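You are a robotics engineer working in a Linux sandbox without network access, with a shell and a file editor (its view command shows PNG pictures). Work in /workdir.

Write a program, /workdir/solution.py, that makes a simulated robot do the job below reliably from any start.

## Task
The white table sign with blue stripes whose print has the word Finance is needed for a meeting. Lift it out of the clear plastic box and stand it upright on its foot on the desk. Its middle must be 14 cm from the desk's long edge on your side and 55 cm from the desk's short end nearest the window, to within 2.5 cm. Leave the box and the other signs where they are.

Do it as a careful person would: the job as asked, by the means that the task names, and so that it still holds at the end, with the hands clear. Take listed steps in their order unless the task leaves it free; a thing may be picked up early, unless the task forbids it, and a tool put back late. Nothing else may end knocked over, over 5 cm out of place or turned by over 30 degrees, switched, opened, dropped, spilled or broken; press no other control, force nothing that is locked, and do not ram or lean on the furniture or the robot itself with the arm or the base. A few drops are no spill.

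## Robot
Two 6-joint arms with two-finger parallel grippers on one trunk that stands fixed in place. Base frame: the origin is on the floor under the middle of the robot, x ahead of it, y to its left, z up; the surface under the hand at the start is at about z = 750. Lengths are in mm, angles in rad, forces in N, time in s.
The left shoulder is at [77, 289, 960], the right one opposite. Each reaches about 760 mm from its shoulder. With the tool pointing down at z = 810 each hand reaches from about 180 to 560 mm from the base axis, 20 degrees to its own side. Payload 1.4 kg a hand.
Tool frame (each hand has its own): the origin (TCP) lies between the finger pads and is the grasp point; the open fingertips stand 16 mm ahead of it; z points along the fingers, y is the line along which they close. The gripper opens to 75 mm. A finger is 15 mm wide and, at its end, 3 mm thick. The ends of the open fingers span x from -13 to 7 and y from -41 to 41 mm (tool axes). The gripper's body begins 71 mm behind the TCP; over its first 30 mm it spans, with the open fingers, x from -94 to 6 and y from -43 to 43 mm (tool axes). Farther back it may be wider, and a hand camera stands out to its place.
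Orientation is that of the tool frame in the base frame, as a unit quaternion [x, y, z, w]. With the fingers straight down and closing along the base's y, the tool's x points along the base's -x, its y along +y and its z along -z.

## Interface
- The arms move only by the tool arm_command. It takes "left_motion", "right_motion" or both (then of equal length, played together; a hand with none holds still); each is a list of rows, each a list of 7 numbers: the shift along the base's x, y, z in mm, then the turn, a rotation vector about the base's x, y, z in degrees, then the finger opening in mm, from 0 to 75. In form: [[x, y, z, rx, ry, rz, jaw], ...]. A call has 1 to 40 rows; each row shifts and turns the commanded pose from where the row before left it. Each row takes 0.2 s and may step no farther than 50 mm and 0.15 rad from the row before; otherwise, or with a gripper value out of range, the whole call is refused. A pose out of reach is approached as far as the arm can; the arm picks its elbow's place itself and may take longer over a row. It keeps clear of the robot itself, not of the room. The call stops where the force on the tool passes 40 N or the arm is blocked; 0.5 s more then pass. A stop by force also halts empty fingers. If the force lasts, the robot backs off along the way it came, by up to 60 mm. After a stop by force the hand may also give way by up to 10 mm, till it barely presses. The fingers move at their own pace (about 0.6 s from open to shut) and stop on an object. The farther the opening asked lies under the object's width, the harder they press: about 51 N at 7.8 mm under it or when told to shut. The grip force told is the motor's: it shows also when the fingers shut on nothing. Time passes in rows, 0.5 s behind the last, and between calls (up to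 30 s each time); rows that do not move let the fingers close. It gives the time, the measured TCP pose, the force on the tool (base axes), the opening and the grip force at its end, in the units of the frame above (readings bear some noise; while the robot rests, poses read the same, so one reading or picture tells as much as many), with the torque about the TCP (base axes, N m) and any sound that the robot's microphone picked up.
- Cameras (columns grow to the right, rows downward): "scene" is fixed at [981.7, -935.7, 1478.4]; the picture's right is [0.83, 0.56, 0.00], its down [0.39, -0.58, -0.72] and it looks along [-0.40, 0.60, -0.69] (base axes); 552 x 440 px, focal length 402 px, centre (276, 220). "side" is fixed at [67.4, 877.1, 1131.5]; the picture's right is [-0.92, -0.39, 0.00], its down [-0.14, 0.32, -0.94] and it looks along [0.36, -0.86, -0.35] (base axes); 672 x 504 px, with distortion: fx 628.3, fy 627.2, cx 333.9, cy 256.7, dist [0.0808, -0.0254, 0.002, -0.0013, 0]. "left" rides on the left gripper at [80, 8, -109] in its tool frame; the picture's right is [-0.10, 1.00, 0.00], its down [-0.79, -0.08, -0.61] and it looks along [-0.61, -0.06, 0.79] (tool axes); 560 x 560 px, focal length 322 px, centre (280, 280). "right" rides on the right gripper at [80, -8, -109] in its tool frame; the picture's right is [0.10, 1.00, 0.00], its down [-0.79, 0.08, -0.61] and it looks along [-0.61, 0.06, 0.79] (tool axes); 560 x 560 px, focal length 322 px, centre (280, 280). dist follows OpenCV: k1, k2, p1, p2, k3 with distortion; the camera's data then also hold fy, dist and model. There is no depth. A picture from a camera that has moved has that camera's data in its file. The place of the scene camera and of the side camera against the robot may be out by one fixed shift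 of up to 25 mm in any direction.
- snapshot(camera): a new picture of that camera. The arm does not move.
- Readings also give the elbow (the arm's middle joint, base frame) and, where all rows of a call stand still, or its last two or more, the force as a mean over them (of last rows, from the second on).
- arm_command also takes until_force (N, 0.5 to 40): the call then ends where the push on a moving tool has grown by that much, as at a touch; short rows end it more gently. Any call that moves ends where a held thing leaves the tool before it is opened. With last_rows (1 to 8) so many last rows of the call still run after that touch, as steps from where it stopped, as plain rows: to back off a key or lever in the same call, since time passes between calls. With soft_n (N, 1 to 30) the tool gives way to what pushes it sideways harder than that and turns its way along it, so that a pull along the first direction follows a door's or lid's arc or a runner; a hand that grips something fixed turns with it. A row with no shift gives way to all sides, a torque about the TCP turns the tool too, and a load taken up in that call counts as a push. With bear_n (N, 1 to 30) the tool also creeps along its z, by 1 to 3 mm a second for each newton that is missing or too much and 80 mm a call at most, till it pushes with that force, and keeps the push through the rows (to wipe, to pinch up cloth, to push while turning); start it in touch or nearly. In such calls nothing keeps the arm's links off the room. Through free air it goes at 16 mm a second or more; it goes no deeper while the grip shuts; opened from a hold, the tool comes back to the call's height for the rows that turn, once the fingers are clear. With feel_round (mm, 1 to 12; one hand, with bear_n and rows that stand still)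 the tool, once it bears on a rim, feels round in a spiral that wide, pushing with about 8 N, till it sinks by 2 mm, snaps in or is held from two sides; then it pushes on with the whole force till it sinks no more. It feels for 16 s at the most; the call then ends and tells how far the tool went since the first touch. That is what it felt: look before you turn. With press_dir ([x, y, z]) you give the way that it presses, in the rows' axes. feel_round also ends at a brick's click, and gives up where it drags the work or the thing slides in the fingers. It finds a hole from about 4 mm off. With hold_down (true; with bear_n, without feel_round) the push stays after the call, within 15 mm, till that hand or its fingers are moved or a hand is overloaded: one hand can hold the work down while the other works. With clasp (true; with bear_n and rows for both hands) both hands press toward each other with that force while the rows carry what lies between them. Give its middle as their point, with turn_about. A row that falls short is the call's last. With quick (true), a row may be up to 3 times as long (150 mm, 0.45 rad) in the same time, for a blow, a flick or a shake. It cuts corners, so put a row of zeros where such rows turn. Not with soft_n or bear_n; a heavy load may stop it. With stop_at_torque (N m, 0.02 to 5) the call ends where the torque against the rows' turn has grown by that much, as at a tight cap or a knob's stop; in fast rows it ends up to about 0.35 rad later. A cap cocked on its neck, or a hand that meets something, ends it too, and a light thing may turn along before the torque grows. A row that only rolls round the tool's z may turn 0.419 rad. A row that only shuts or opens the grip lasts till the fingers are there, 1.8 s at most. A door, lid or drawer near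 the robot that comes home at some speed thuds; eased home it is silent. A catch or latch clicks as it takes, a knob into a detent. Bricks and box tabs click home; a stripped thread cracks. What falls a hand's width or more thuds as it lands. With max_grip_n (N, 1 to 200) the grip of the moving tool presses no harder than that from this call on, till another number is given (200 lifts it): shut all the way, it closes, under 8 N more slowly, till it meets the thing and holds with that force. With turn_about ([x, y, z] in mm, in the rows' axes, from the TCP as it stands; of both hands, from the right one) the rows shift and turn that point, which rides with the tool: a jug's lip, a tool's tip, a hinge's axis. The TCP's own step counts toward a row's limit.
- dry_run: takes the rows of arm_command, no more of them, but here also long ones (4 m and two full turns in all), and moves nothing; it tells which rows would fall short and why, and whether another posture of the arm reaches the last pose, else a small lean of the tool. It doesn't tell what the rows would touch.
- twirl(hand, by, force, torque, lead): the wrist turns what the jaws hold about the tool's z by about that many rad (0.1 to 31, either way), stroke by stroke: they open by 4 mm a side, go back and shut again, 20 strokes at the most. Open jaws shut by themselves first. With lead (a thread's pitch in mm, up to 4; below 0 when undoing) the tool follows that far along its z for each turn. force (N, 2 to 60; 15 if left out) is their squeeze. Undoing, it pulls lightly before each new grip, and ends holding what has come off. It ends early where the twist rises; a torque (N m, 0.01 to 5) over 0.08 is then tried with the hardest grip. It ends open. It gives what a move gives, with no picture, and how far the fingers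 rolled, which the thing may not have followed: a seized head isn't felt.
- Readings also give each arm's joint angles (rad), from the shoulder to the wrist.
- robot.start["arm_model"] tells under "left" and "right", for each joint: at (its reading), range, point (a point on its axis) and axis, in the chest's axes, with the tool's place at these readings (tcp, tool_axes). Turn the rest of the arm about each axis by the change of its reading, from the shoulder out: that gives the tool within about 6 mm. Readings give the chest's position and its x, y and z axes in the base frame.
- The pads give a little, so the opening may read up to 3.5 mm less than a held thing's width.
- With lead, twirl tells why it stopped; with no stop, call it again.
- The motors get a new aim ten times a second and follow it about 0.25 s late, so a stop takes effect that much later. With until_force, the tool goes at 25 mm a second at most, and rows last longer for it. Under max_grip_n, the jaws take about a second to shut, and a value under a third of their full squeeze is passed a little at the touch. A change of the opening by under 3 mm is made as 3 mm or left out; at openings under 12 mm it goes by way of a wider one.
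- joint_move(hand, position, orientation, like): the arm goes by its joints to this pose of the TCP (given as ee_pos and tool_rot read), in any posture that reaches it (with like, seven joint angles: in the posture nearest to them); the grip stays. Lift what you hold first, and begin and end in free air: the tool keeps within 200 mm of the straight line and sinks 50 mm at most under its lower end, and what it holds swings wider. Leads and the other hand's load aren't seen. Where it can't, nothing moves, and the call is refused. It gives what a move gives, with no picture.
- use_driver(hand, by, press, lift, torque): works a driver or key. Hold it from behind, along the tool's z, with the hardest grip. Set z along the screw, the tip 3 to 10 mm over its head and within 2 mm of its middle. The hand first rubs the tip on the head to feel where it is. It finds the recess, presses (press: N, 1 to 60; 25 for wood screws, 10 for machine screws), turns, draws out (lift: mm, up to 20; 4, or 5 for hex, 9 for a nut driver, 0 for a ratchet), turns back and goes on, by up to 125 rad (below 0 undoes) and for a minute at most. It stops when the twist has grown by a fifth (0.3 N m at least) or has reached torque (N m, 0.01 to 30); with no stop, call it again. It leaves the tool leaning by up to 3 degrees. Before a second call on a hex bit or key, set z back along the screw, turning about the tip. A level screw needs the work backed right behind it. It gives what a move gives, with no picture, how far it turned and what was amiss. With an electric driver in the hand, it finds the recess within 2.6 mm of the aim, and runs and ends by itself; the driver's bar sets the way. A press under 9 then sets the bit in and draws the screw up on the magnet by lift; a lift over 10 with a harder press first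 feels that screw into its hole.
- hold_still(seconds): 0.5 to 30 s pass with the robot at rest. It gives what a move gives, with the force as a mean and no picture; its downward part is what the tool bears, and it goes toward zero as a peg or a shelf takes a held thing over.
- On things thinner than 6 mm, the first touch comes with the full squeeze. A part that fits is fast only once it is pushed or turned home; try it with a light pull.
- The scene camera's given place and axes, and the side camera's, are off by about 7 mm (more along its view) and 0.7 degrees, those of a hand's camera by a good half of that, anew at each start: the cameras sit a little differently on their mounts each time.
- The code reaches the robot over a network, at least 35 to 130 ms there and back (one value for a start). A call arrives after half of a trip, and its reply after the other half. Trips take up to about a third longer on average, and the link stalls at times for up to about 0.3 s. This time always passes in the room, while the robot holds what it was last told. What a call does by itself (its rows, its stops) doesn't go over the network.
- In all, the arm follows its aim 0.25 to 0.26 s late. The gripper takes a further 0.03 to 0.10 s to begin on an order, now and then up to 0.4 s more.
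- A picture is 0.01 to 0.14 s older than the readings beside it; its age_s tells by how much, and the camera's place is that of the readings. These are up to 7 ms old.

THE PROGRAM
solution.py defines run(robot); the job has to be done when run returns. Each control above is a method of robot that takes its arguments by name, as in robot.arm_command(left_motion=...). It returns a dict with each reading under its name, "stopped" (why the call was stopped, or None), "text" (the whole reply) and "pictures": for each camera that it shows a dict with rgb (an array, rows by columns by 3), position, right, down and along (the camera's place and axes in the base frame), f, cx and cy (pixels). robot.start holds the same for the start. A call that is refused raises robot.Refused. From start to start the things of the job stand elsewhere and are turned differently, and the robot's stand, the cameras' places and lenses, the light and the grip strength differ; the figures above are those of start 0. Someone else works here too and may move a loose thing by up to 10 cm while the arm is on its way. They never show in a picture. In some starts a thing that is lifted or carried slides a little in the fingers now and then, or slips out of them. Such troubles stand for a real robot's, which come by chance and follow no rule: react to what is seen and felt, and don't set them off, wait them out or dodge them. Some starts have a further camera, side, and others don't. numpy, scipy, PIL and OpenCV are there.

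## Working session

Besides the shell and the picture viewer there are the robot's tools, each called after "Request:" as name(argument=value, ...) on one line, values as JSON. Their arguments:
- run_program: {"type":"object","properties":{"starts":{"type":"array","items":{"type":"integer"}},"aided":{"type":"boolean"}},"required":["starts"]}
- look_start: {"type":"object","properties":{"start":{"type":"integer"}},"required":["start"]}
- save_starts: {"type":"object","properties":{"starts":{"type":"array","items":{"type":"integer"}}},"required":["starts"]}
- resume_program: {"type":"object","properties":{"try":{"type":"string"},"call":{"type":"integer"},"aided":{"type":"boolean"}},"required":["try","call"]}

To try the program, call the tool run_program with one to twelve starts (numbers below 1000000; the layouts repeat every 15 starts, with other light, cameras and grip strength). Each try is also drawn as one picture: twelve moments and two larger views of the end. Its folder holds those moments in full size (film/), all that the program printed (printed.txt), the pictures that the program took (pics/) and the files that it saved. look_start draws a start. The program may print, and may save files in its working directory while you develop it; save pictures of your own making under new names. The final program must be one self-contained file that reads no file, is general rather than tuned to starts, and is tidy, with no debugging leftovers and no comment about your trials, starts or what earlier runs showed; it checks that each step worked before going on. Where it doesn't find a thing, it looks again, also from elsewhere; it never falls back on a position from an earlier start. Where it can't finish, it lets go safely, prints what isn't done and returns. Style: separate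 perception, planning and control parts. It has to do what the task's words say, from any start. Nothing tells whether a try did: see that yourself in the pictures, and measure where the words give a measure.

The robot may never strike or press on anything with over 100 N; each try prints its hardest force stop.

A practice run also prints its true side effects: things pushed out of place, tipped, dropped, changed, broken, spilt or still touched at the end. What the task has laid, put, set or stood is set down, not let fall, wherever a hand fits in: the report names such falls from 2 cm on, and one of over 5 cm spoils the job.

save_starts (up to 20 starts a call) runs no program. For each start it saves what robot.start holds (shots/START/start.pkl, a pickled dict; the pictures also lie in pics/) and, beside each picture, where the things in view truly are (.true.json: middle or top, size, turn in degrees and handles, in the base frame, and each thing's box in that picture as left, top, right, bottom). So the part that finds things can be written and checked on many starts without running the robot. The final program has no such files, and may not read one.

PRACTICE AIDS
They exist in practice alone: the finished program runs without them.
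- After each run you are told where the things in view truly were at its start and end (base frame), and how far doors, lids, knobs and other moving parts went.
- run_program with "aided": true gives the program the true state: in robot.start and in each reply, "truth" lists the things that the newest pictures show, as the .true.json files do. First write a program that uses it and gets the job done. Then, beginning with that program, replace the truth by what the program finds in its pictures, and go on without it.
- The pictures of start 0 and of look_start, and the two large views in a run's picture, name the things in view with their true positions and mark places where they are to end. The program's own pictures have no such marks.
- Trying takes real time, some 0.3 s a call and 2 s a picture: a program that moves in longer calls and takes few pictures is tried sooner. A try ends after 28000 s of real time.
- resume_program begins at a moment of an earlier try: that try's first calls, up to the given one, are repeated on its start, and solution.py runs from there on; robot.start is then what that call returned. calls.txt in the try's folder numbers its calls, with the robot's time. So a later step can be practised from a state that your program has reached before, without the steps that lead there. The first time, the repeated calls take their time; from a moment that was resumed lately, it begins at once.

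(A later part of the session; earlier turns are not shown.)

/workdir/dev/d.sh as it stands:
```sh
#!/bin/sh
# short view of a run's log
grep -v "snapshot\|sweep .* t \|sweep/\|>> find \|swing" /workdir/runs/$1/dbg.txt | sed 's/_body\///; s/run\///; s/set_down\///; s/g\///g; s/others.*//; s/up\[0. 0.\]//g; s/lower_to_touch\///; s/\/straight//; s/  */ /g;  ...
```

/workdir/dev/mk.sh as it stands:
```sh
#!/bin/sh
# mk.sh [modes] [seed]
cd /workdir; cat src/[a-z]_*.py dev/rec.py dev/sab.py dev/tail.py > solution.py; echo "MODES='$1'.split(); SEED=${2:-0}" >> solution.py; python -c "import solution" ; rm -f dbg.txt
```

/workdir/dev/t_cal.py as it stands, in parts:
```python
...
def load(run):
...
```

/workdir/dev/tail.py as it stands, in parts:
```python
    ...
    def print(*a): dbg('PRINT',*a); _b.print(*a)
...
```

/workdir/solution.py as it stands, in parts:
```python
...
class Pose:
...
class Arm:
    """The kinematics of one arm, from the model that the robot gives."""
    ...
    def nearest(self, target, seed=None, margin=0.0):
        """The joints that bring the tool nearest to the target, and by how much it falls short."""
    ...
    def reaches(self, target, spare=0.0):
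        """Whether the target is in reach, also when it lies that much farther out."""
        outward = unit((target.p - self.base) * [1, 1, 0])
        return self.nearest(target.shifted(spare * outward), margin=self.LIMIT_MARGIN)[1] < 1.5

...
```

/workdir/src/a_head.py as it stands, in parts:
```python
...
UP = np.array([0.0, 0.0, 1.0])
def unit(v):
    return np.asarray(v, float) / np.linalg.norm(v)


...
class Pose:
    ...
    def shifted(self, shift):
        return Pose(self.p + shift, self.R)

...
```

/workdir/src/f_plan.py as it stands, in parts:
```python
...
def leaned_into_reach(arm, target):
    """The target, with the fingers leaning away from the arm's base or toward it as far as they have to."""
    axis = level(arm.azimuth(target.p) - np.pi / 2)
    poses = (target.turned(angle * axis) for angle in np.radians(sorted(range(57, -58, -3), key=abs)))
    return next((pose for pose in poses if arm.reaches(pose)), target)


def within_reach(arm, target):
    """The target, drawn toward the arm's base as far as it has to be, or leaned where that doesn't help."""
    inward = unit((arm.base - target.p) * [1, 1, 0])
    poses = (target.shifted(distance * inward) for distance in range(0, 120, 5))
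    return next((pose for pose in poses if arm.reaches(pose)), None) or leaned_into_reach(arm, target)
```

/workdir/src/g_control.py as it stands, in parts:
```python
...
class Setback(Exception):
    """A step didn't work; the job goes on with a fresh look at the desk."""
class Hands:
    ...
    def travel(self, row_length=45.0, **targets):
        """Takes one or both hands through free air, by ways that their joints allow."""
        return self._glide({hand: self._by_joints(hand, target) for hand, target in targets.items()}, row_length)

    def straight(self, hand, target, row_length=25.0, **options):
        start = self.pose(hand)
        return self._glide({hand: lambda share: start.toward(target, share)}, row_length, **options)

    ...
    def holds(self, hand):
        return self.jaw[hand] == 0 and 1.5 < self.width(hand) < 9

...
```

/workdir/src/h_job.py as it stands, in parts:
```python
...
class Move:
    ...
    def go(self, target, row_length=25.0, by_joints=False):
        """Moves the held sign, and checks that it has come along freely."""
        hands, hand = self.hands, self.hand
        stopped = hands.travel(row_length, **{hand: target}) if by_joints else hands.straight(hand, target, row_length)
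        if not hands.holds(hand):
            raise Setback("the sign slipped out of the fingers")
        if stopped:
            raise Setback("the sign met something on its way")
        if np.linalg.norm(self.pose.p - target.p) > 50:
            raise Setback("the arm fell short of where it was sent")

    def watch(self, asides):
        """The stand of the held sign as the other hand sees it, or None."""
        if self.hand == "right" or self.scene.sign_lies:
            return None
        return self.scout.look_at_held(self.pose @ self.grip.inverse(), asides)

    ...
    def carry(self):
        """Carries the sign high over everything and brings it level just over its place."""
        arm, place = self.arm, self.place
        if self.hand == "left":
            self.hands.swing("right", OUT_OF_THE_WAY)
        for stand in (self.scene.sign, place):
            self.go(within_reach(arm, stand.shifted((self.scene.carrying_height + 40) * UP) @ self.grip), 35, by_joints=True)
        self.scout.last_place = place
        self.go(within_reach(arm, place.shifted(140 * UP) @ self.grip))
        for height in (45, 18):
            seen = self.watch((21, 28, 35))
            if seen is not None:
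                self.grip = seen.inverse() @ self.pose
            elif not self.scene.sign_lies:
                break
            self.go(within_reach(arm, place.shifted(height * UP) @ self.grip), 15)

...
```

```bash
cd /workdir && python dev/sum.py 026; dev/d.sh 026_start89 200
```

```text
026_start74  g60/40/35 dz14 4t4f28 1t1f230 W-60.,,0.,,69.7 3t1f252 7t1f251 9t1f137 10t2f40 9t1f21 rel[-5.  0.] | seen[2. 0.]
026_start79  g60/40/35 dz11 5t4f33 -0t1f232 W-60.,,0.,64. -4t1f260 6t2f241 8t1f131 8t1f35 7t1f28 rel[-5. -3.] | seen[-6.  1.]
026_start85  g65/49/25 dz-1 4t3f41 -0t1f229 W-65.1,-0.,,50.4 0t0f252 4t1f247 4t0f136 5t1f46 5t1f15 rel[-2. -2.] | seen[0. 0.]
026_start87  g60/52/20 dz-1 5t3f36 2t1f229 W-59.9,-0.2,47.5 3t1f239 9t5f239 10t5f123 7t1f37 7t1f14 rel[-1. -6.] | seen[ 3. -3.]
026_start88  g65/46/30 dz3 30t1f16 26t4f198 W-63.7,-0.4,81.3 29t1f254 13t18f230 36t2f131 41t6f28 36t1f0 rel[-2. -8.] | seen[ 1. -3.]
026_start89  g60/40/35 dz14 6t4f28 1t1f227 W-59.9,-0.1,71.9 3t0f260 5t1f250 6t2f205 3t0f217 0t1f38 3t1f17 rel[180. 461.] SETBACK: THE ARM FELL SHORT OF WHERE IT WAS SENT. | seen[181. 448.] g60/40/35 dz13 6t4f27 1t1f230 W-59.9,-0.1,71.1 3t0f255 8t2f244 8t1f145 10t1f43 10t1f8 rel[-5. -2.] | seen[1. 1.]
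 1 look_round/raise_hands l t 1.2 n 3 d [0. 0. 68.8] at [334.8 516.3 1013. ] F [-0.9, 0.6, -2.7] w 75.0 
 2 look_round/raise_hands r t 2.4 n 3 d [0. 0. 25.5] at [309.6 -118.2 1015.4] F [-4.8, -1.6, -4.3] w 75.0 
 >> find_box [620.1 193.6 750. ] h0 
 >> look_round goal [439.9 -257.9 750. ] sign [620.1 193.6 750.5] h179 box [620.1 193.6 750. ] h0 
 17 pick_up/measure/measure/travel l t 21.5 n 7 d [152.8 13.5 -92.5] at [541.5 246.2 988.1] F [-6.5, 0.7, -2.2] w 0.0 | S [620. 215. 808.] y0 t0 foot754
 >> measure [626.4 208.5 750.3] h-178 err [-0.4 0.8 0. ] m0.97 r0.74
 >> find_box [626.4 211.5 750. ] h2 
 >> plan_grip off 60 depth 40 tilt 35
 19 pick_up/measure/measure/travel l t 26.8 n 10 d [23.2 20.5 -50.3] at [568.1 270. 928.3] F [6.2, 0.1, 1.4] w 0.0 | S [620. 215. 808.] y0 t0 foot754
 21 pick_up/measure/measure/travel l t 28.9 n 6 d [0.5 -138.2 9.5] at [568.3 133.7 947.8] F [-6.8, 3.3, -1.9] w 0.0 | S [620. 215. 808.] y0 t0 foot754
 >> measure [630.4 210.2 750.2] h2 err [0.6 2.3 -0. ] m0.91 r0.63
 >> plan_place [439.9 -257.9 750. ] h-45 
 23 pick_up l t 31.2 n 6 d [2.1 74.6 -20.1] at [570.5 207.2 918.1] F [9.8, -3.7, 0.5] w 61.7 | S [620. 215. 808.] y0 t0 foot754
 24 pick_up/<genexpr>/lower_through_free_air l t 33.2 n 4 d [-0.1 1.1 -30.4] at [571.2 207. 894.3] F [2.2, -2.1, 1.2] w 61.7 | S [620. 215. 808.] y0 t0 foot754
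 25 pick_up/<genexpr>/lower_through_free_air l t 35.5 n 5 d [-0.8 1.3 -38.6] at [571.3 207.6 860.5] F [-0.6, 0.2, 1.9] w 61.7 | S [620. 215. 808.] y0 t0 foot754
 26 pick_up/<genexpr>/lower_through_free_air l t 37.5 n 4 d [-0.9 0.7 -30.8] at [570.6 208.4 830.2] F [0.5, 0.1, 1.5] w 61.7 | S [620. 215. 808.] y0 t0 foot754
 27 pick_up/lower_through_free_air l t 38.8 n 3 d [-0.2 -0.1 -12.5] at [571. 208.2 821.8] F [-3.9, 0.9, 3.6] w 61.7 | S [620. 215. 808.] y0 t0 foot754
 28 pick_up/set_jaw l t 40.5 n 3 d [0. 0. 0.] at [570.9 208.9 821.6] F [-1.2, -0.6, 4.3] w 3.8 | S [620. 212. 808.] y0 t0 foot754
 29 lift/go l t 42.1 n 5 d [0. 0. 64.8] at [559.6 211.6 857.3] F [-3.6, 1.3, -4.0] w 3.8 | S [608. 215. 838.] y0 t4 foot778
 30 lift/go l t 45.1 n 12 d [11.3 -2.7 180.3] at [574.9 208.7 1047.8] F [-6.1, 0.7, -5.7] w 3.8 | S [625. 211. 1033.] y0 t1 foot977
 >> look_at_held [613.6 211.9 977.2] h1 up[-1.1 1.3]
 >> grip_after_slide grip [-59.9 -0.1 71.9] [34.8 -0. -45.5]
 34 carry/go/travel l t 53.9 n 3 d [-4.6 -0.4 30.1] at [569.4 208.9 1080.6] F [-9.6, 2.7, -6.3] w 3.8 | S [619. 212. 1064.] y0 t0 foot1010
 35 carry/go/travel l t 56.4 n 20 d [-224.1 -344.8 -2.8] at [509.3 36.8 1074. ] F [0.5, -0.4, -0.9] w 3.8 REACH | S [556. 23. 1055.] y-21 t1 foot1000
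 36 put_back/go l t 58.0 n 5 d [0. 0. -36.4] at [508.1 37.8 1031.3] F [6.2, -4.8, 1.4] w 3.8 | S [555. 23. 1012.] y-21 t2 foot955
 37 put_back/go/travel l t 62.6 n 20 d [62.7 171.2 6.3] at [571.4 205.6 1037.4] F [6.6, -1.4, 2.4] w 3.8 | S [621. 205. 1021.] y-1 t0 foot967
 38 put_back/go l t 67.3 n 21 d [-0.6 3.4 -194.3] at [568.7 210.1 857.9] F [1.8, -0.6, 0.7] w 3.8 | S [618. 212. 844.] y-1 t1 foot788
 39 put_back/go l t 68.5 n 3 d [1.8 -1.9 -15.7] at [567.1 210.1 838.2] F [-3.1, 0.1, 0.1] w 3.8 | S [616. 212. 822.] y0 t1 foot767
 40 put_back/nudge l t 69.5 n 2 d [0. 0. -5.] at [568.8 209.9 835.1] F [-3.4, 0.9, -0.4] w 3.8 | S [617. 212. 820.] y0 t1 foot765
 41 put_back/nudge l t 70.4 n 2 d [0. 0. -5.] at [570. 209.3 832.1] F [0.0, -0.6, 0.9] w 3.8 | S [619. 212. 817.] y0 t0 foot762
 42 put_back/nudge l t 71.4 n 2 d [0. 0. -5.] at [570.6 209.3 827.5] F [0.5, -0.4, 0.2] w 3.8 | S [619. 212. 812.] y0 t0 foot758
 43 put_back/nudge l t 72.4 n 2 d [0. 0. -5.] at [571.3 209. 823.1] F [0.2, 0.3, 0.7] w 3.8 | S [620. 212. 808.] y0 t0 foot754
 44 put_back/nudge l t 73.3 n 2 d [0. 0. -5.] at [571.6 209.1 822.7] F [0.9, -0.5, 3.4] w 3.8 | S [621. 212. 808.] y0 t0 foot754
 45 put_back/nudge l t 74.3 n 2 d [0. 0. -5.] at [571.7 209. 822.4] F [0.6, -0.3, 5.4] w 3.8 | S [621. 212. 808.] y0 t0 foot754
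 46 put_back/nudge l t 75.3 n 2 d [0. 0. 10.] at [571.4 209.1 822.9] F [-0.9, 0.6, 1.0] w 3.8 | S [620. 212. 808.] y0 t0 foot754
 >> lower_to_touch True
 47 put_back/let_go/set_jaw l t 76.8 n 3 d [0. 0. 0.] at [571.5 209.1 822.9] F [-1.0, 0.8, 0.3] w 55.0 | S [620. 211. 808.] y0 t0 foot754
 48 put_back/let_go l t 78.8 n 7 d [-60.6 -1.3 79.5] at [520.7 207.3 900.7] F [3.4, -0.6, -0.6] w 55.0 | S [620. 211. 808.] y0 t0 foot754
PRINT Setback: the arm fell short of where it was sent.
 49 look_round/raise_hands l t 80.6 n 6 d [0. 0. 119.3] at [517.9 206.8 1014.6] F [0.4, -0.4, -0.6] w 55.0 | S [620. 211. 808.] y0 t0 foot754
 >> find_box [620.1 193.6 750. ] h0 
 >> look_round goal [439.8 -257. 750. ] sign [620.9 190.9 750.7] h179 box [620.1 193.6 750. ] h0 
 64 pick_up/measure/measure/travel l t 101.7 n 7 d [155.8 5. -92.3] at [540.9 243.3 988.1] F [-6.7, -0.5, -2.2] w 0.0 | S [620. 211. 808.] y0 t0 foot754
 >> measure [626.7 204.3 750.3] h-179 err [-0.5 0.9 0. ] m0.97 r0.75
 >> find_box [625.8 210. 750. ] h2 
 >> plan_grip off 60 depth 40 tilt 35
 66 pick_up/measure/measure/travel l t 107.1 n 10 d [24.4 19.6 -50.3] at [569.2 266.3 929.9] F [5.5, -0.6, 1.2] w 0.0 | S [620. 211. 808.] y0 t0 foot754
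 68 pick_up/measure/measure/travel l t 109.1 n 6 d [-0.7 -138.4 7.9] at [570.2 126.8 946.3] F [-5.4, 3.2, -2.1] w 0.0 | S [620. 211. 808.] y0 t0 foot754
 >> measure [629.9 205.1 750.4] h2 err [0.5 2. -0. ] m0.92 r0.66
 >> plan_place [439.8 -257. 750. ] h-45 
 70 pick_up l t 111.5 n 6 d [-0.3 76.7 -18.4] at [568.7 202.2 918. ] F [6.1, -2.4, 1.1] w 61.4 | S [620. 211. 808.] y0 t0 foot754
 71 pick_up/<genexpr>/lower_through_free_air l t 113.4 n 4 d [1.2 1.3 -30.1] at [570.2 204.4 895. ] F [2.0, -1.1, 0.7] w 61.4 | S [620. 211. 808.] y0 t0 foot754
 72 pick_up/<genexpr>/lower_through_free_air l t 115.7 n 5 d [-0.3 -0.9 -39.1] at [571.4 204.4 863.2] F [0.4, -0.1, 1.2] w 61.4 | S [620. 211. 808.] y0 t0 foot754
 73 pick_up/<genexpr>/lower_through_free_air l t 117.8 n 5 d [-1.5 -0.9 -33.3] at [570.1 203.8 830. ] F [-1.0, 0.5, 1.9] w 61.4 | S [620. 211. 808.] y0 t0 foot754
 74 pick_up/lower_through_free_air l t 119.1 n 3 d [-0.2 -0.3 -12.1] at [569.5 202.4 820.9] F [-2.5, 0.1, 3.8] w 61.4 | S [620. 211. 808.] y0 t0 foot754
 75 pick_up/set_jaw l t 120.7 n 3 d [0. 0. 0.] at [569.5 202.8 820.9] F [-2.0, 0.8, 4.3] w 3.8 | S [620. 207. 808.] y0 t0 foot754
 76 lift/go l t 122.2 n 5 d [0. 0. 64.8] at [557.3 206.2 855.4] F [-0.2, 1.1, -4.1] w 3.8 | S [607. 210. 837.] y0 t4 foot777
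 77 lift/go l t 125.2 n 12 d [12.2 -3.4 181.5] at [575.6 201.8 1049.9] F [-1.4, 0.2, -2.4] w 3.8 | S [627. 205. 1036.] y0 t1 foot980
 >> look_at_held [614.9 204.4 979.7] h1 up[-1. 2.]
 >> grip_after_slide grip [-59.9 -0.1 71.1] [34.5 -0. -45.8]
 81 carry/go/travel l t 134.1 n 3 d [-5.9 1.8 27.6] at [569.2 203. 1075.2] F [-2.2, 1.7, -3.1] w 3.8 | S [619. 206. 1059.] y0 t0 foot1005
 82 carry/go/travel l t 138.7 n 19 d [-224.3 -338. 1.5] at [350.6 -132.1 1070.3] F [-1.0, 2.1, -3.8] w 3.8 | S [389. -165. 1049.] y-46 t2 foot994
 83 carry/go l t 141.1 n 9 d [35.6 -66. -109.2] at [383.7 -196.5 971.2] F [-2.5, 4.1, -1.6] w 3.8 | S [424. -227. 950.] y-47 t1 foot895
 >> look_at_held [430.8 -231. 895.8] h-45 up[-1.2 0. ]
 86 carry/go l t 147.2 n 12 d [10.3 -26.4 -99.8] at [393.8 -219.8 871.4] F [-1.8, 5.2, -1.9] w 3.8 | S [435. -248. 849.] y-47 t1 foot793
 >> look_at_held [441.2 -253.2 792.9] h-45 up[0.1 -0.7]
 89 carry/go l t 150.4 n 3 d [-2. -3.3 -25.4] at [392.2 -222.1 836.2] F [-1.8, 2.5, -1.8] w 3.8 | S [434. -249. 813.] y-46 t1 foot758
 90 nudge l t 151.3 n 2 d [0. 0. -5.] at [391.9 -223.3 833.3] F [4.2, -4.7, -0.7] w 3.8 | S [434. -250. 810.] y-46 t1 foot755
 91 nudge l t 152.3 n 2 d [0. 0. -5.] at [391.6 -223.3 828.6] F [3.3, -4.7, -1.1] w 3.8 | S [434. -249. 805.] y-46 t1 foot751
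 92 nudge l t 153.3 n 2 d [0. 0. -5.] at [392.2 -224.2 827.3] F [2.9, -3.2, -0.9] w 3.8 | S [435. -251. 804.] y-46 t0 foot751
 93 nudge l t 154.2 n 2 d [0. 0. -5.] at [392.2 -224.7 826.5] F [3.6, -7.4, 1.2] w 3.8 | S [435. -251. 804.] y-46 t0 foot750
 94 nudge l t 155.2 n 2 d [0. 0. -5.] at [392.3 -225.2 826.2] F [7.2, -11.1, 3.6] w 3.8 | S [435. -252. 804.] y-46 t0 foot750
 95 nudge l t 156.2 n 2 d [0. 0. 10.] at [392.3 -225. 826.7] F [0.6, -0.8, -1.5] w 3.8 | S [435. -251. 804.] y-46 t0 foot750
 >> lower_to_touch True
 96 let_go/set_jaw l t 157.7 n 3 d [0. 0. 0.] at [393.4 -227.4 827.6] F [-1.9, 2.0, -1.3] w 54.5 | S [435. -252. 804.] y-46 t0 foot750
 97 let_go l t 159.7 n 7 d [-43.6 44.4 78.2] at [352. -188.3 908.9] F [3.6, -5.1, 0.8] w 54.5 | S [435. -252. 804.] y-46 t0 foot750
 98 look_round/raise_hands l t 161.2 n 5 d [0. 0. 111.1] at [350.6 -187.4 1027.8] F [-3.1, 6.1, -3.2] w 54.5 | S [435. -252. 804.] y-46 t0 foot750
 >> find_box [620.1 193.6 750. ] h0 
 >> look_round goal [435.8 -254.1 750. ] sign [437.2 -252.8 752.4] h-44 box [620.1 193.6 750. ] h0 
PRINT Done: the sign stands 2 mm from its place.
```

```bash
cd /workdir && ls runs/026_start89; sed -n 30,40p runs/026_start89/calls.txt | cut -c1-400; cat dev/rec.py | head -70
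```

```text
calls.txt
dbg.txt
film
film.png
log.pkl
pics
printed.txt
solution.py
30 45.1 s arm_command
31 48.6 s arm_command
32 48.7 s snapshot
33 52.7 s arm_command
34 53.9 s arm_command
35 56.4 s arm_command
36 58.0 s arm_command
37 62.6 s arm_command
38 67.3 s arm_command
39 68.5 s arm_command
40 69.5 s arm_command

# ---- development only
import pickle as _pickle, builtins as _b, time as _time
np.set_printoptions(precision=1,suppress=True,linewidth=170)
_dbg=open('dbg.txt','w')
def dbg(*a): _b.print(*a,file=_dbg,flush=True)
class Rec:
    def __init__(s,robot):
        s.r=robot; s.start=robot.start; s.last=robot.start; s.log=[('start',robot.start,robot.start)]; s.tag=''; s.n=0; s.at=None; s.truth=robot.start.get('truth')
    def __getattr__(s,name):
        def call(**kw):
            import sys
            f=sys._getframe(1); names=[]
            while f and f.f_code.co_name!='run': names.append(f.f_code.co_name); f=f.f_back
            tag=s.tag or '/'.join(n for n in names[::-1] if not n.startswith('_') and n not in('call','<listcomp>','job'))
            rep=getattr(s.r,name)(**kw); s.n+=1
            if 'left_ee_pos' in rep: s.last=rep
            if rep.get('truth'): s.truth=rep['truth']
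            s.log.append((tag,rep,s.last))
            if name=='arm_command':
                for h in('left','right'):
                    if h+'_motion' in kw:
                        m=np.array(kw[h+'_motion'])
                        dbg(f'{s.n:3d}',tag,h[0],'t',rep['time'],'n',len(m),'d',m[:,:3].sum(0),'at',np.array(rep[h+'_ee_pos']),'F',rep[h+'_force'],'w',rep[h+'_width'],rep['stopped'] or '','REACH' if 'out of reach' in rep['text'] else '',s.sign())
            else: dbg(f'{s.n:3d}',tag,name,kw)
            return rep
        return call
    def sign(s):
        if not s.truth: return ''
        T=s.truth['things'] if isinstance(s.truth,dict) else s.truth
        if s.at is None:
            b=[t for t in T if t['name']=='clear storage box']
            if not b: return ''
            s.at=np.array(b[0]['centre']); s.others=[np.array(t['centre']) for t in T if t['name']=='table sign' and np.linalg.norm(s.at-t['centre'])>150]
        S=[t for t in T if t['name']=='table sign' and all(np.linalg.norm(o-t['centre'])>8 for o in s.others)]
        if not S: return ''
        t=min(S,key=lambda t:np.linalg.norm(s.at-t['centre'])); s.at=np.array(t['centre'])
        return f"| S {np.array(t['centre'])} y{t['yaw']:.0f} t{t['tilt']} foot{t['foot_top_z'][0]:.0f}"
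    def save(s): _pickle.dump(s.log,open('log.pkl','wb'))

def recorded(body):
    def run(robot):
        r=Rec(robot)
        try: body(r)
        except Exception as e:
            import traceback; dbg(traceback.format_exc()); _b.print('CRASH',repr(e))
        finally: r.save()
    return run
```

```bash
cd /workdir && python -c "
import pickle
L=pickle.load(open('runs/026_start89/log.pkl','rb'))
for k in (34,35):
    print(k,L[k][0]); print(L[k][1]['text'][:1500]); print(L[k][1]['stopped'])
"; grep -l REACH runs/02*/dbg.txt | wc -l; grep REACH runs/01[3-9]*/dbg.txt runs/02*/dbg.txt | cut -c1-200 | head -40
```

```text
34 set_down/carry/go/travel
time: 53.9
left_ee_pos: [569.4, 208.9, 1080.6]
left_tool_rot: [-0.015, 0.946, 0.002, 0.323]
left_force: [-9.6, 2.7, -6.3]
left_wrist_torque: [-0.03, -0.02, 0.0]
left_width: 3.8
left_grip_force: 49.8
left_joint angles: [0.206, 0.768, 0.0, 0.414, 1.314, 1.709, 0.19]
left_elbow: [259.1, 259.0, 1150.2]
right_ee_pos: [185.2, -478.0, 1043.2]
right_tool_rot: [0.457, 0.882, -0.052, 0.102]
right_force: [-0.4, 2.1, -1.8]
right_wrist_torque: [0.02, -0.01, -0.01]
right_width: 0.0
right_grip_force: 32.6
right_joint angles: [-0.96, -0.218, 0.0, 1.751, 1.379, 1.567, -0.005]
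right_elbow: [39.1, -270.2, 1217.9]
left joints allow a turn about the tool's z of: [0.0, -1.92]
chest position: [-0.1, -0.0, 959.9]
chest axes: [[1.0, 0.0, 0.0], [0.0, 1.0, 0.0], [0.0, 0.0, 1.0]]
None
35 set_down/carry/go/travel
time: 56.4
left_ee_pos: [509.3, 36.8, 1074.0]
left_tool_rot: [0.152, 0.936, -0.051, 0.312]
left_force: [0.5, -0.4, -0.9]
left_wrist_torque: [0.05, 0.13, 0.0]
left_width: 3.8
left_grip_force: 50.0
left_joint angles: [0.559, 0.841, 0.0, 0.297, 1.374, 1.712, 0.192]
left_elbow: [244.0, 185.0, 1135.8]
left hand out of reach, approached as far as the arm can: row 9 (row 9: the arm can't take that pose from this posture; short by 11.0 mm and 0.017 rad)
right_ee_pos: [185.2, -478.1, 1043.3]
right_tool_rot: [0.457, 0.882, -0.052, 0.102]
right_force: [-0.1, 3.3, -1.7]
right_wrist_torque: [0.0, -0.02, -0.02]
right_width: 0.0
right_grip_force: 32.9
right_joint angles: [-0.96, -0.218, 0.0, 1.749, 1.379, 1.567, -0.005]
right_elbow: [39.1, -270.2, 1217.9]
left joints allow a turn about the tool's z of: [2.269, -1.92]
chest position: [-0.1, -0.0, 959.9]
chest axes: [[1.0, 0.0, 0.0], [0.0, 1.0, 0.0], [0.0, 0.0, 1.0]]
None
14
runs/013_start27/dbg.txt: 29 move_sign/carry/straight l t 44.1 n 12 d [  8.6  -3.  173.7] at [ 523.8  180.7 1024.1] F [-5.1, 1.0, -2.8] w 3.7  REACH | S [ 571.  180. 1026.] y1 t1 foot970
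runs/013_start33/dbg.txt: 32 move_sign/carry/check_hold/let_go/straight l t 49.8 n 7 d [-31.7  40.4  85.8] at [ 304.9 -117.9 1096.9] F [-0.6, 1.0, -0.9] w 55.4  REACH | S [ 360. -208.  804.] y-34 t0 f
runs/014_start202/dbg.txt: 33 move_sign/carry/check_hold/let_go/straight l t 53.5 n 7 d [-19.5  20.   96. ] at [ 360.2 -120.5  965.2] F [1.3, 0.5, 0.8] w 54.6  REACH | S [ 399. -134.  804.] y-42 t0 fo
runs/014_start505/dbg.txt: 33 move_sign/carry/check_hold/let_go/straight l t 51.3 n 7 d [-30.4  28.5  90.9] at [ 249.2 -165.2 1020.5] F [-0.6, 2.3, -0.5] w 54.8  REACH | S [ 389. -170.  904.] y-25 t10
runs/015_start49/dbg.txt: 92 g/look_round/raise_hands/straight r t 142.0 n 6 d [  0.    0.  128.4] at [ 442.1 -264.5  966.5] F [-3.6, 0.1, -4.3] w 55.4  REACH | S [ 434. -257.  804.] y-48 t0 foot750
runs/017_start61/dbg.txt: 48 pick_up/straight l t 74.8 n 8 d [-69.6  10.6 -77.4] at [582.5 240.2 968.9] F [-5.9, 1.1, -3.5] w 62.5  REACH | S [520. 196. 768.] y6 t103 foot732
runs/017_start61/dbg.txt: 49 pick_up/<genexpr>/lower_through_free_air/straight l t 80.5 n 14 d [ -73.2   11.4 -103.6] at [495.5 253.  863.2] F [0.7, 0.2, 0.1] w 62.5  REACH | S [520. 196. 768.] y6 t10
runs/017_start61/dbg.txt: 51 g/look_round/raise_hands/straight l t 82.8 n 7 d [  0.    0.  160.9] at [509.6 250.8 875.3] F [3.6, 0.0, -1.5] w 62.5  REACH | S [520. 196. 768.] y6 t103 foot732
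runs/017_start61/dbg.txt: 66 pick_up/travel l t 107.0 n 17 d [201.9 -10.5 -82.9] at [ 572.9  234.3 1020.3] F [-4.8, 1.3, -3.0] w 0.0  REACH | S [520. 196. 768.] y6 t103 foot732
runs/017_start61/dbg.txt: 67 pick_up/straight l t 108.4 n 9 d [ -61.3   12.6 -114.2] at [564.1 235.9 983.8] F [-9.7, 3.1, -4.7] w 61.9  REACH | S [520. 196. 768.] y6 t103 foot732
runs/017_start61/dbg.txt: 85 pick_up/straight l t 138.6 n 8 d [-64.1   9.6 -89.7] at [583.6 236.1 984.2] F [-1.0, 0.6, -1.3] w 61.7  REACH | S [520. 196. 768.] y6 t103 foot732
runs/017_start62/dbg.txt: 69 h/set_down/tip_upright l t 110.3 n 9 d [-55.3  23.4  10. ] at [ 317.7 -184.6  779. ] F [2.6, -3.9, -3.3] w 12.8  REACH | S [ 397. -143.  804.] y57 t0 foot750
runs/017_start62/dbg.txt: 71 h/set_down/let_go/straight l t 112.4 n 7 d [-80.5  33.7  48.9] at [ 323.3 -189.3  795.3] F [1.3, 0.8, 0.7] w 54.4  REACH | S [ 398. -144.  804.] y57 t0 foot750
runs/017_start62/dbg.txt: 72 g/look_round/raise_hands/straight l t 113.2 n 10 d [  0.    0.  224.7] at [ 323.  -189.1  795.6] F [1.6, -2.4, -0.9] w 54.4  REACH | S [ 398. -144.  804.] y57 t0 foot750
runs/019_start61/dbg.txt:107 h/set_down/put_back/let_go/straight l t 175.4 n 7 d [-17.3 -23.1  95.7] at [ 433.1  268.5 1041.2] F [0.5, -0.4, 0.5] w 54.7  REACH | S [522. 280. 768.] y1 t103 foot732
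runs/019_start62/dbg.txt: 69 h/set_down/tip_upright l t 112.5 n 9 d [-47.9  14.3  21.8] at [ 340.9 -190.7  779.9] F [3.3, -2.8, -2.9] w 16.0  REACH | S [ 420. -146.  804.] y65 t0 foot750
runs/019_start63/dbg.txt: 57 h/set_down/carry/go/travel l t 92.1 n 3 d [-35.   -3.8  32.8] at [ 553.6  331.4 1024.1] F [0.9, -0.5, -4.7] w 4.0  REACH | S [561. 374. 986.] y-2 t102 foot915
runs/020_start66/dbg.txt: 92 h/set_down/lift/go/straight l t 150.4 n 11 d [  3.4  -0.8 167.5] at [ 527.3  214.9 1010.6] F [3.6, -0.9, -0.3] w 4.1  REACH | S [528. 169. 980.] y1 t99 foot922
runs/021_start61/dbg.txt: 84 h/set_down/lift/go/straight r t 141.8 n 11 d [  6.    1.9 168.1] at [ 527.  -155.  1020.1] F [-10.5, -1.4, -8.3] w 4.0  REACH | S [ 547. -201.  979.] y-3 t107 foot909
runs/021_start66/dbg.txt: 56 h/set_down/lift/go/straight l t 90.8 n 12 d [  5.   -0.7 170.2] at [ 526.9  218.9 1011.5] F [0.8, -0.3, -2.9] w 4.1  REACH | S [525. 173. 981.] y0 t99 foot922
runs/021_start71/dbg.txt: 58 h/set_down/carry/go/travel l t 102.4 n 33 d [-122.1 -400.2   -0.7] at [ 450.4 -194.5 1017.5] F [2.0, -2.4, -1.9] w 3.8  REACH | S [ 493. -219. 1002.] y-129 t62 foot914
runs/022_start79/dbg.txt: 44 set_down/carry/go/straight l t 76.0 n 5 d [  1.4  -5.5 -39.2] at [ 380.7 -203.   871.1] F [3.2, -4.5, -4.2] w 3.6  REACH | S [ 432. -250.  823.] y-37 t1 foot768
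runs/023_start82/dbg.txt: 87 h/set_down/tip_upright r t 147.4 n 9 d [-48.8 -10.9  17.2] at [ 382.3 -164.1  780.5] F [0.8, 0.5, 2.5] w 16.0  REACH | S [ 441. -150.  807.] y-76 t41 foot750
runs/023_start83/dbg.txt: 77 h/set_down/carry/go/travel r t 136.6 n 35 d [-185.7  -48.2  -71.5] at [ 248.3 -190.7  987.3] F [2.1, 0.5, -1.0] w 4.0  REACH | S [ 276. -206. 1040.] y66 t13 foot965
runs/023_start83/dbg.txt: 78 h/set_down/carry/go/straight r t 137.4 n 11 d [128.2 -12.7 -69.9] at [ 248.3 -190.7  987.5] F [1.0, 0.6, -0.7] w 4.0  REACH | S [ 276. -206. 1040.] y66 t13 foot965
runs/023_start83/dbg.txt: 79 h/set_down/carry/go/straight r t 138.4 n 22 d [ 128.2  -12.7 -165.1] at [ 247.7 -191.6  986. ] F [-0.4, 2.0, -1.5] w 4.0  REACH | S [ 276. -206. 1039.] y67 t13 foot964
runs/023_start83/dbg.txt: 80 h/set_down/carry/go/straight r t 139.4 n 25 d [ 128.8  -11.8 -190.6] at [ 247.5 -191.4  986. ] F [0.1, 0.1, 0.4] w 4.0  REACH | S [ 276. -206. 1039.] y67 t13 foot964
runs/023_start83/dbg.txt: 90 h/set_down/g/lower_to_touch/nudge r t 149.3 n 2 d [ 0.  0. -5.] at [ 245.6 -190.   944.4] F [2.6, -1.9, 5.7] w 4.0  REACH | S [ 274. -210.  995.] y63 t13 foot922
runs/023_start83/dbg.txt: 93 g/look_round/raise_hands/straight r t 152.9 n 3 d [ 0.   0.  70.2] at [ 247.2 -186.7  995.1] F [0.6, 1.0, -3.9] w 16.0  REACH | S [ 343. -203.  764.] y42 t103 foot728
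runs/023_start83/dbg.txt: 98 g/look_round/sweep/travel r t 159.8 n 24 d [-56.3  -2.2 -82.6] at [ 232.8 -173.5  966.6] F [4.3, -0.1, 2.9] w 0.0  REACH | S [ 343. -203.  764.] y42 t103 foot728
runs/024_start84/dbg.txt: 36 set_down/h/f/let_go/straight l t 59.4 n 7 d [-20.7  15.7  96.6] at [ 246.7  -34.8 1061.3] F [-1.1, 2.0, -4.5] w 54.6  REACH | S [511. 322. 808.] y0 t0 foot754
runs/024_start84/dbg.txt: 38 set_down/put_back/let_go/straight l t 61.4 n 7 d [-21.   16.2  96.4] at [ 245.8  -34.3 1062.6] F [-0.9, 1.1, -2.5] w 54.6  REACH | S [511. 322. 808.] y0 t0 foot754
runs/024_start88/dbg.txt: 36 set_down/h/f/let_go/straight l t 58.9 n 7 d [-36.   39.5  84.5] at [ 318.4 -135.3 1062.6] F [-0.4, 0.1, 0.9] w 55.4  REACH | S [ 351. -198.  764.] y-33 t103 foot728
runs/024_start88/dbg.txt: 38 set_down/put_back/let_go/straight l t 61.2 n 7 d [-35.9  39.3  84.6] at [ 311.9 -130.5 1064.4] F [-0.2, 0.6, 0.3] w 55.4  REACH | S [ 351. -198.  764.] y-33 t103 foot728
runs/024_start89/dbg.txt:150 set_down/h/f/let_go/straight l t 232.6 n 7 d [-44.2  45.1  77.5] at [ 337.1 -128.5 1101.8] F [2.9, -2.3, -1.2] w 54.6  REACH | S [ 451. -138.  804.] y-50 t0 foot750
runs/024_start89/dbg.txt:152 set_down/put_back/let_go/straight l t 234.7 n 7 d [-44.2  45.7  77.2] at [ 330.7 -120.1 1115.1] F [2.3, -1.7, -0.1] w 54.6  REACH | S [ 451. -138.  804.] y-50 t0 foot750
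runs/024_start90/dbg.txt: 27 set_down/lift/go/straight l t 40.8 n 12 d [ 10.1  -5.8 180.4] at [ 519.2   67.9 1037.8] F [-1.9, 2.2, -1.0] w 3.8  REACH | S [ 575.   68. 1034.] y0 t1 foot978
runs/024_start90/dbg.txt: 35 set_down/h/f/let_go/straight l t 57.9 n 7 d [-46.4  31.8  82.7] at [ 309.2 -119.7 1084.6] F [0.6, 1.5, 0.7] w 54.5  REACH | S [600.  42. 768.] y110 t103 foot732
runs/024_start90/dbg.txt: 37 set_down/put_back/let_go/straight l t 60.0 n 7 d [-46.1  31.4  83. ] at [ 305.9 -117.6 1085.5] F [0.4, -0.4, -0.8] w 54.5  REACH | S [600.  42. 768.] y110 t103 foot732
runs/024_start90/dbg.txt: 76 set_down/lift/go/straight l t 160.8 n 12 d [  7.1  -3.2 171.3] at [ 548.7   20.  1006.2] F [-4.4, 1.9, -1.7] w 4.0  REACH | S [596.  32. 980.] y108 t93 foot934
```

```bash
cd /workdir && python - <<'E'
import pickle,numpy as np
L=pickle.load(open('runs/026_start89/log.pkl','rb'))
print(L[0][1]['arm_model']['left']['range'])
import solution as S
arm=S.Arm(L[0][1],'left')
from scipy.spatial.transform import Rotation
for k in (30,34,35):
    r=L[k][1]; p=S.Pose(np.array(r['left_ee_pos']),Rotation.from_quat(r['left_tool_rot']).as_matrix())
    print(k,r['left_joint angles'],[ (s,arm.reaches(p,s)) for s in (0,5,10,15,20,30)], arm.nearest(p))
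E
rm -f dbg.txt
```

```text
[[-2.58309, 3.01942], [-1.53589, 2.05949], [0.0, 0.0], [0.03491, 3.05433], [-1.53589, 1.53589], [0.03491, 3.10669], [-2.05949, 2.05949]]
30 [0.202, 0.621, 0.0, 0.831, 1.03, 1.703, 0.192] [(0, True), (5, True), (10, True), (15, True), (20, True), (30, True)] (array([0.2, 0.6, 0.8, 1. , 1.7, 0.2]), 0.0006429214305303973)
34 [0.206, 0.768, 0.0, 0.414, 1.314, 1.709, 0.19] [(0, True), (5, True), (10, False), (15, False), (20, False), (30, False)] (array([0.2, 0.8, 0.4, 1.3, 1.7, 0.2]), 0.0033886543072024584)
35 [0.559, 0.841, 0.0, 0.297, 1.374, 1.712, 0.192] [(0, True), (5, False), (10, False), (15, False), (20, False), (30, False)] (array([0.6, 0.9, 0.3, 1.4, 1.7, 0.2]), 0.009440559016593082)
```

```bash
cd /workdir && cp -r src src_v3 && python - <<'E'
import re
p='src/f_plan.py'; s=open(p).read()
old=s[s.index('def within_reach(arm, target):'):]
new='''def within_reach(arm, target, spare=0.0):
    """The target, drawn toward the arm's base as far as it has to be, or leaned where that doesn't help."""
    inward = unit((arm.base - target.p) * [1, 1, 0])
    poses = [target.shifted(distance * inward) for distance in range(0, 120, 5)]
    reached = (pose for extra in {0.0: (0.0,)}.get(spare, (spare, 0.0)) for pose in poses if arm.reaches(pose) and arm.reaches(pose, extra))
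    return next(reached, None) or leaned_into_reach(arm, target)
'''
new='''def within_reach(arm, target, spare=0.0):
    """The target, drawn toward the arm's base as far as it has to be, or leaned where that doesn't help."""
    inward = unit((arm.base - target.p) * [1, 1, 0])
    for extra, distance in product((spare, 0.0), range(0, 120, 5)):
        pose = target.shifted(distance * inward)
        if arm.reaches(pose) and arm.reaches(pose, extra):
            return pose
    return leaned_into_reach(arm, target)
'''
open(p,'w').write(s.replace(old,new))
p='src/h_job.py'; s=open(p).read()
old=s[s.index('        hands, hand = self.hands, self.hand\n        stopped = hands.travel(row_length'):s.index('    def watch(self, asides):')]
new='''        hands, hand = self.hands, self.hand
        for _ in range(2):
            stopped = hands.travel(row_length, **{hand: target}) if by_joints else hands.straight(hand, target, row_length)
            if not hands.holds(hand):
                raise Setback("the sign slipped out of the fingers")
            if stopped:
                raise Setback("the sign met something on its way")
            if np.linalg.norm(self.pose.p - target.p) < 50:
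                return
        raise Setback("the arm fell short of where it was sent")

'''
s=s.replace(old,new)
old='''            self.go(within_reach(arm, stand.shifted((self.scene.carrying_height + 40) * UP) @ self.grip), 35, by_joints=True)
'''
new='''            high = stand.shifted((self.scene.carrying_height + 40) * UP) @ self.grip
            self.go(within_reach(arm, high, spare=20), 35, by_joints=True)
'''
assert old in s
s=s.replace(old,new)
open(p,'w').write(s)
E
dev/mk.sh ""; diff -r src src_v3
```

```text
diff -r src/f_plan.py src_v3/f_plan.py
161c161
< def within_reach(arm, target, spare=0.0):
---
> def within_reach(arm, target):
164,168c164,165
<     for extra, distance in product((spare, 0.0), range(0, 120, 5)):
<         pose = target.shifted(distance * inward)
<         if arm.reaches(pose) and arm.reaches(pose, extra):
<             return pose
<     return leaned_into_reach(arm, target)
---
>     poses = (target.shifted(distance * inward) for distance in range(0, 120, 5))
>     return next((pose for pose in poses if arm.reaches(pose)), None) or leaned_into_reach(arm, target)
diff -r src/h_job.py src_v3/h_job.py
211,219c211,217
<         for _ in range(2):
<             stopped = hands.travel(row_length, **{hand: target}) if by_joints else hands.straight(hand, target, row_length)
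<             if not hands.holds(hand):
<                 raise Setback("the sign slipped out of the fingers")
<             if stopped:
<                 raise Setback("the sign met something on its way")
<             if np.linalg.norm(self.pose.p - target.p) < 50:
<                 return
<         raise Setback("the arm fell short of where it was sent")
---
>         stopped = hands.travel(row_length, **{hand: target}) if by_joints else hands.straight(hand, target, row_length)
>         if not hands.holds(hand):
>             raise Setback("the sign slipped out of the fingers")
>         if stopped:
>             raise Setback("the sign met something on its way")
>         if np.linalg.norm(self.pose.p - target.p) > 50:
>             raise Setback("the arm fell short of where it was sent")
253,254c251
<             high = stand.shifted((self.scene.carrying_height + 40) * UP) @ self.grip
<             self.go(within_reach(arm, high, spare=20), 35, by_joints=True)
---
>             self.go(within_reach(arm, stand.shifted((self.scene.carrying_height + 40) * UP) @ self.grip), 35, by_joints=True)
```

Request:
run_program(starts=[89,94,104,109,119,124], aided=true)

```text
start 89: the program ran to its end; ended at 101 s after 66 calls; force stops 0; side effects: none; picture: runs/027_start89/film.png
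truly, at the start (base frame, mm): table sign middle [620.0, 215.0, 808.0], turned 0.0 degrees; right desk top [590.0, -180.0, 750.0], turned -90.0 degrees; left latch of the clear box middle [617.0, 425.0, 860.0], turned to 158.0 degrees (shut 0.0, open 158.0); right latch of the clear box middle [621.0, 9.0, 860.0], turned to 158.0 degrees (shut 0.0, open 158.0); table sign middle [700.0, 600.0, 804.0], turned -76.0 degrees; table sign middle [496.0, -426.0, 804.0], turned 174.0 degrees; clear storage box middle [619.0, 217.0, 822.0], turned -89.0 degrees
truly, at the end (base frame, mm): table sign middle [434.0, -255.0, 804.0], turned -48.0 degrees; right desk top [590.0, -180.0, 750.0], turned -90.0 degrees; clear storage box middle [619.0, 217.0, 822.0], turned -89.0 degrees; left latch of the clear box middle [617.0, 425.0, 860.0], turned to 158.0 degrees (shut 0.0, open 158.0); right latch of the clear box middle [621.0, 9.0, 860.0], turned to 158.0 degrees (shut 0.0, open 158.0); table sign middle [496.0, -426.0, 804.0], turned 174.0 degrees
truly, parts that move: left latch of the clear box turns from 0 (shut) to 158 (open) degrees: 158 at the start, 158 to 158 on the way, 158 at the end; right latch of the clear box turns from 0 (shut) to 158 (open) degrees: 158 at the start, 158 to 158 on the way, 158 at the end
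Done: the sign stands 7 mm from its place.

start 94: the program ran to its end; ended at 103 s after 65 calls; force stops 0; side effects: none; picture: runs/027_start94/film.png
truly, at the start (base frame, mm): table sign middle [620.0, 242.0, 808.0], turned 0.0 degrees; right desk top [590.0, -180.0, 750.0], turned -90.0 degrees; left latch of the clear box middle [617.0, 452.0, 860.0], turned to 158.0 degrees (shut 0.0, open 158.0); table sign middle [496.0, -399.0, 804.0], turned 174.0 degrees; right latch of the clear box middle [621.0, 36.0, 860.0], turned to 158.0 degrees (shut 0.0, open 158.0); table sign middle [700.0, 600.0, 804.0], turned -76.0 degrees; clear storage box middle [619.0, 244.0, 822.0], turned -89.0 degrees
truly, at the end (base frame, mm): table sign middle [445.0, -255.0, 804.0], turned -41.0 degrees; right desk top [590.0, -180.0, 750.0], turned -90.0 degrees; clear storage box middle [619.0, 244.0, 822.0], turned -89.0 degrees; right latch of the clear box middle [621.0, 36.0, 860.0], turned to 158.0 degrees (shut 0.0, open 158.0); left latch of the clear box middle [617.0, 452.0, 860.0], turned to 158.0 degrees (shut 0.0, open 158.0); table sign middle [496.0, -399.0, 804.0], turned 174.0 degrees
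truly, parts that move: left latch of the clear box turns from 0 (shut) to 158 (open) degrees: 158 at the start, 158 to 158 on the way, 158 at the end; right latch of the clear box turns from 0 (shut) to 158 (open) degrees: 158 at the start, 158 to 158 on the way, 158 at the end
Done: the sign stands 4 mm from its place.

start 104: the program ran to its end; ended at 165 s after 112 calls; force stops 0; side effects: none; picture: runs/027_start104/film.png
truly, at the start (base frame, mm): table sign middle [620.0, 215.0, 808.0], turned 0.0 degrees; right desk top [590.0, -180.0, 750.0], turned -90.0 degrees; left latch of the clear box middle [617.0, 425.0, 860.0], turned to 158.0 degrees (shut 0.0, open 158.0); right latch of the clear box middle [621.0, 9.0, 860.0], turned to 158.0 degrees (shut 0.0, open 158.0); table sign middle [496.0, -426.0, 804.0], turned 174.0 degrees
truly, at the end (base frame, mm): table sign middle [434.0, -255.0, 804.0], turned -51.0 degrees; right desk top [590.0, -180.0, 750.0], turned -90.0 degrees; clear storage box middle [618.0, 217.0, 822.0], turned -89.0 degrees; left latch of the clear box middle [617.0, 425.0, 860.0], turned to 158.0 degrees (shut 0.0, open 158.0); right latch of the clear box middle [620.0, 9.0, 860.0], turned to 158.0 degrees (shut 0.0, open 158.0); table sign middle [496.0, -426.0, 804.0], turned 174.0 degrees
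truly, parts that move: left latch of the clear box turns from 0 (shut) to 158 (open) degrees: 158 at the start, 158 to 158 on the way, 158 at the end; right latch of the clear box turns from 0 (shut) to 158 (open) degrees: 158 at the start, 158 to 158 on the way, 158 at the end
Setback: the sign has slid to the fingertips.
Done: the sign stands 10 mm from its place.

start 109: the program ran to its end; ended at 99 s after 63 calls; force stops 0; side effects: none; picture: runs/027_start109/film.png
truly, at the start (base frame, mm): table sign middle [620.0, 242.0, 808.0], turned 0.0 degrees; right desk top [590.0, -180.0, 750.0], turned -90.0 degrees; left latch of the clear box middle [617.0, 452.0, 860.0], turned to 158.0 degrees (shut 0.0, open 158.0); table sign middle [496.0, -399.0, 804.0], turned 174.0 degrees; right latch of the clear box middle [621.0, 36.0, 860.0], turned to 158.0 degrees (shut 0.0, open 158.0); table sign middle [700.0, 600.0, 804.0], turned -76.0 degrees; clear storage box middle [619.0, 244.0, 822.0], turned -89.0 degrees
truly, at the end (base frame, mm): table sign middle [432.0, -255.0, 804.0], turned -44.0 degrees; right desk top [590.0, -180.0, 750.0], turned -90.0 degrees; clear storage box middle [619.0, 244.0, 822.0], turned -89.0 degrees; left latch of the clear box middle [617.0, 452.0, 860.0], turned to 158.0 degrees (shut 0.0, open 158.0); right latch of the clear box middle [621.0, 36.0, 860.0], turned to 158.0 degrees (shut 0.0, open 158.0); table sign middle [496.0, -399.0, 804.0], turned 174.0 degrees
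truly, parts that move: left latch of the clear box turns from 0 (shut) to 158 (open) degrees: 158 at the start, 158 to 158 on the way, 158 at the end; right latch of the clear box turns from 0 (shut) to 158 (open) degrees: 158 at the start, 158 to 158 on the way, 158 at the end
Done: the sign stands 10 mm from its place.

start 119: the program ran to its end; ended at 100 s after 66 calls; force stops 0; side effects: none; picture: runs/027_start119/film.png
truly, at the start (base frame, mm): table sign middle [620.0, 215.0, 808.0], turned 0.0 degrees; right desk top [590.0, -180.0, 750.0], turned -90.0 degrees; right latch of the clear box middle [621.0, 9.0, 860.0], turned to 158.0 degrees (shut 0.0, open 158.0); left latch of the clear box middle [617.0, 425.0, 860.0], turned to 158.0 degrees (shut 0.0, open 158.0); table sign middle [496.0, -426.0, 804.0], turned 174.0 degrees
truly, at the end (base frame, mm): table sign middle [436.0, -250.0, 804.0], turned -45.0 degrees; right desk top [590.0, -180.0, 750.0], turned -90.0 degrees; clear storage box middle [618.0, 217.0, 822.0], turned -89.0 degrees; left latch of the clear box middle [616.0, 425.0, 860.0], turned to 158.0 degrees (shut 0.0, open 158.0); right latch of the clear box middle [620.0, 9.0, 860.0], turned to 158.0 degrees (shut 0.0, open 158.0); table sign middle [496.0, -426.0, 804.0], turned 174.0 degrees
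truly, parts that move: right latch of the clear box turns from 0 (shut) to 158 (open) degrees: 158 at the start, 158 to 158 on the way, 158 at the end; left latch of the clear box turns from 0 (shut) to 158 (open) degrees: 158 at the start, 158 to 158 on the way, 158 at the end
Done: the sign stands 3 mm from its place.

start 124: the program ran to its end; ended at 100 s after 65 calls; force stops 0; side effects: none; picture: runs/027_start124/film.png
truly, at the start (base frame, mm): table sign middle [620.0, 242.0, 808.0], turned 0.0 degrees; right desk top [590.0, -180.0, 750.0], turned -90.0 degrees; table sign middle [496.0, -399.0, 804.0], turned 174.0 degrees; right latch of the clear box middle [621.0, 36.0, 860.0], turned to 158.0 degrees (shut 0.0, open 158.0); left latch of the clear box middle [617.0, 452.0, 860.0], turned to 158.0 degrees (shut 0.0, open 158.0)
truly, at the end (base frame, mm): table sign middle [441.0, -254.0, 804.0], turned -42.0 degrees; right desk top [590.0, -180.0, 750.0], turned -90.0 degrees; clear storage box middle [619.0, 244.0, 822.0], turned -89.0 degrees; left latch of the clear box middle [617.0, 452.0, 860.0], turned to 158.0 degrees (shut 0.0, open 158.0); right latch of the clear box middle [621.0, 36.0, 860.0], turned to 158.0 degrees (shut 0.0, open 158.0); table sign middle [496.0, -399.0, 804.0], turned 174.0 degrees
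truly, parts that move: right latch of the clear box turns from 0 (shut) to 158 (open) degrees: 158 at the start, 158 to 158 on the way, 158 at the end; left latch of the clear box turns from 0 (shut) to 158 (open) degrees: 158 at the start, 158 to 158 on the way, 158 at the end
Done: the sign stands 1 mm from its place.
```

```bash
cd /workdir && cat src/[a-z]_*.py > solution.py && python -c "import solution" && grep -n "open(\|truth\|dbg\|pickle" solution.py; python -m pyflakes solution.py 2>/dev/null; awk '{ if (length($0)>m) m=length($0) } END {print m, NR}' solution.py; md5sum solution.py
```

```text
140 1362
1e3df47bdc2e7d6112eedcb1cc3784ad  solution.py
```

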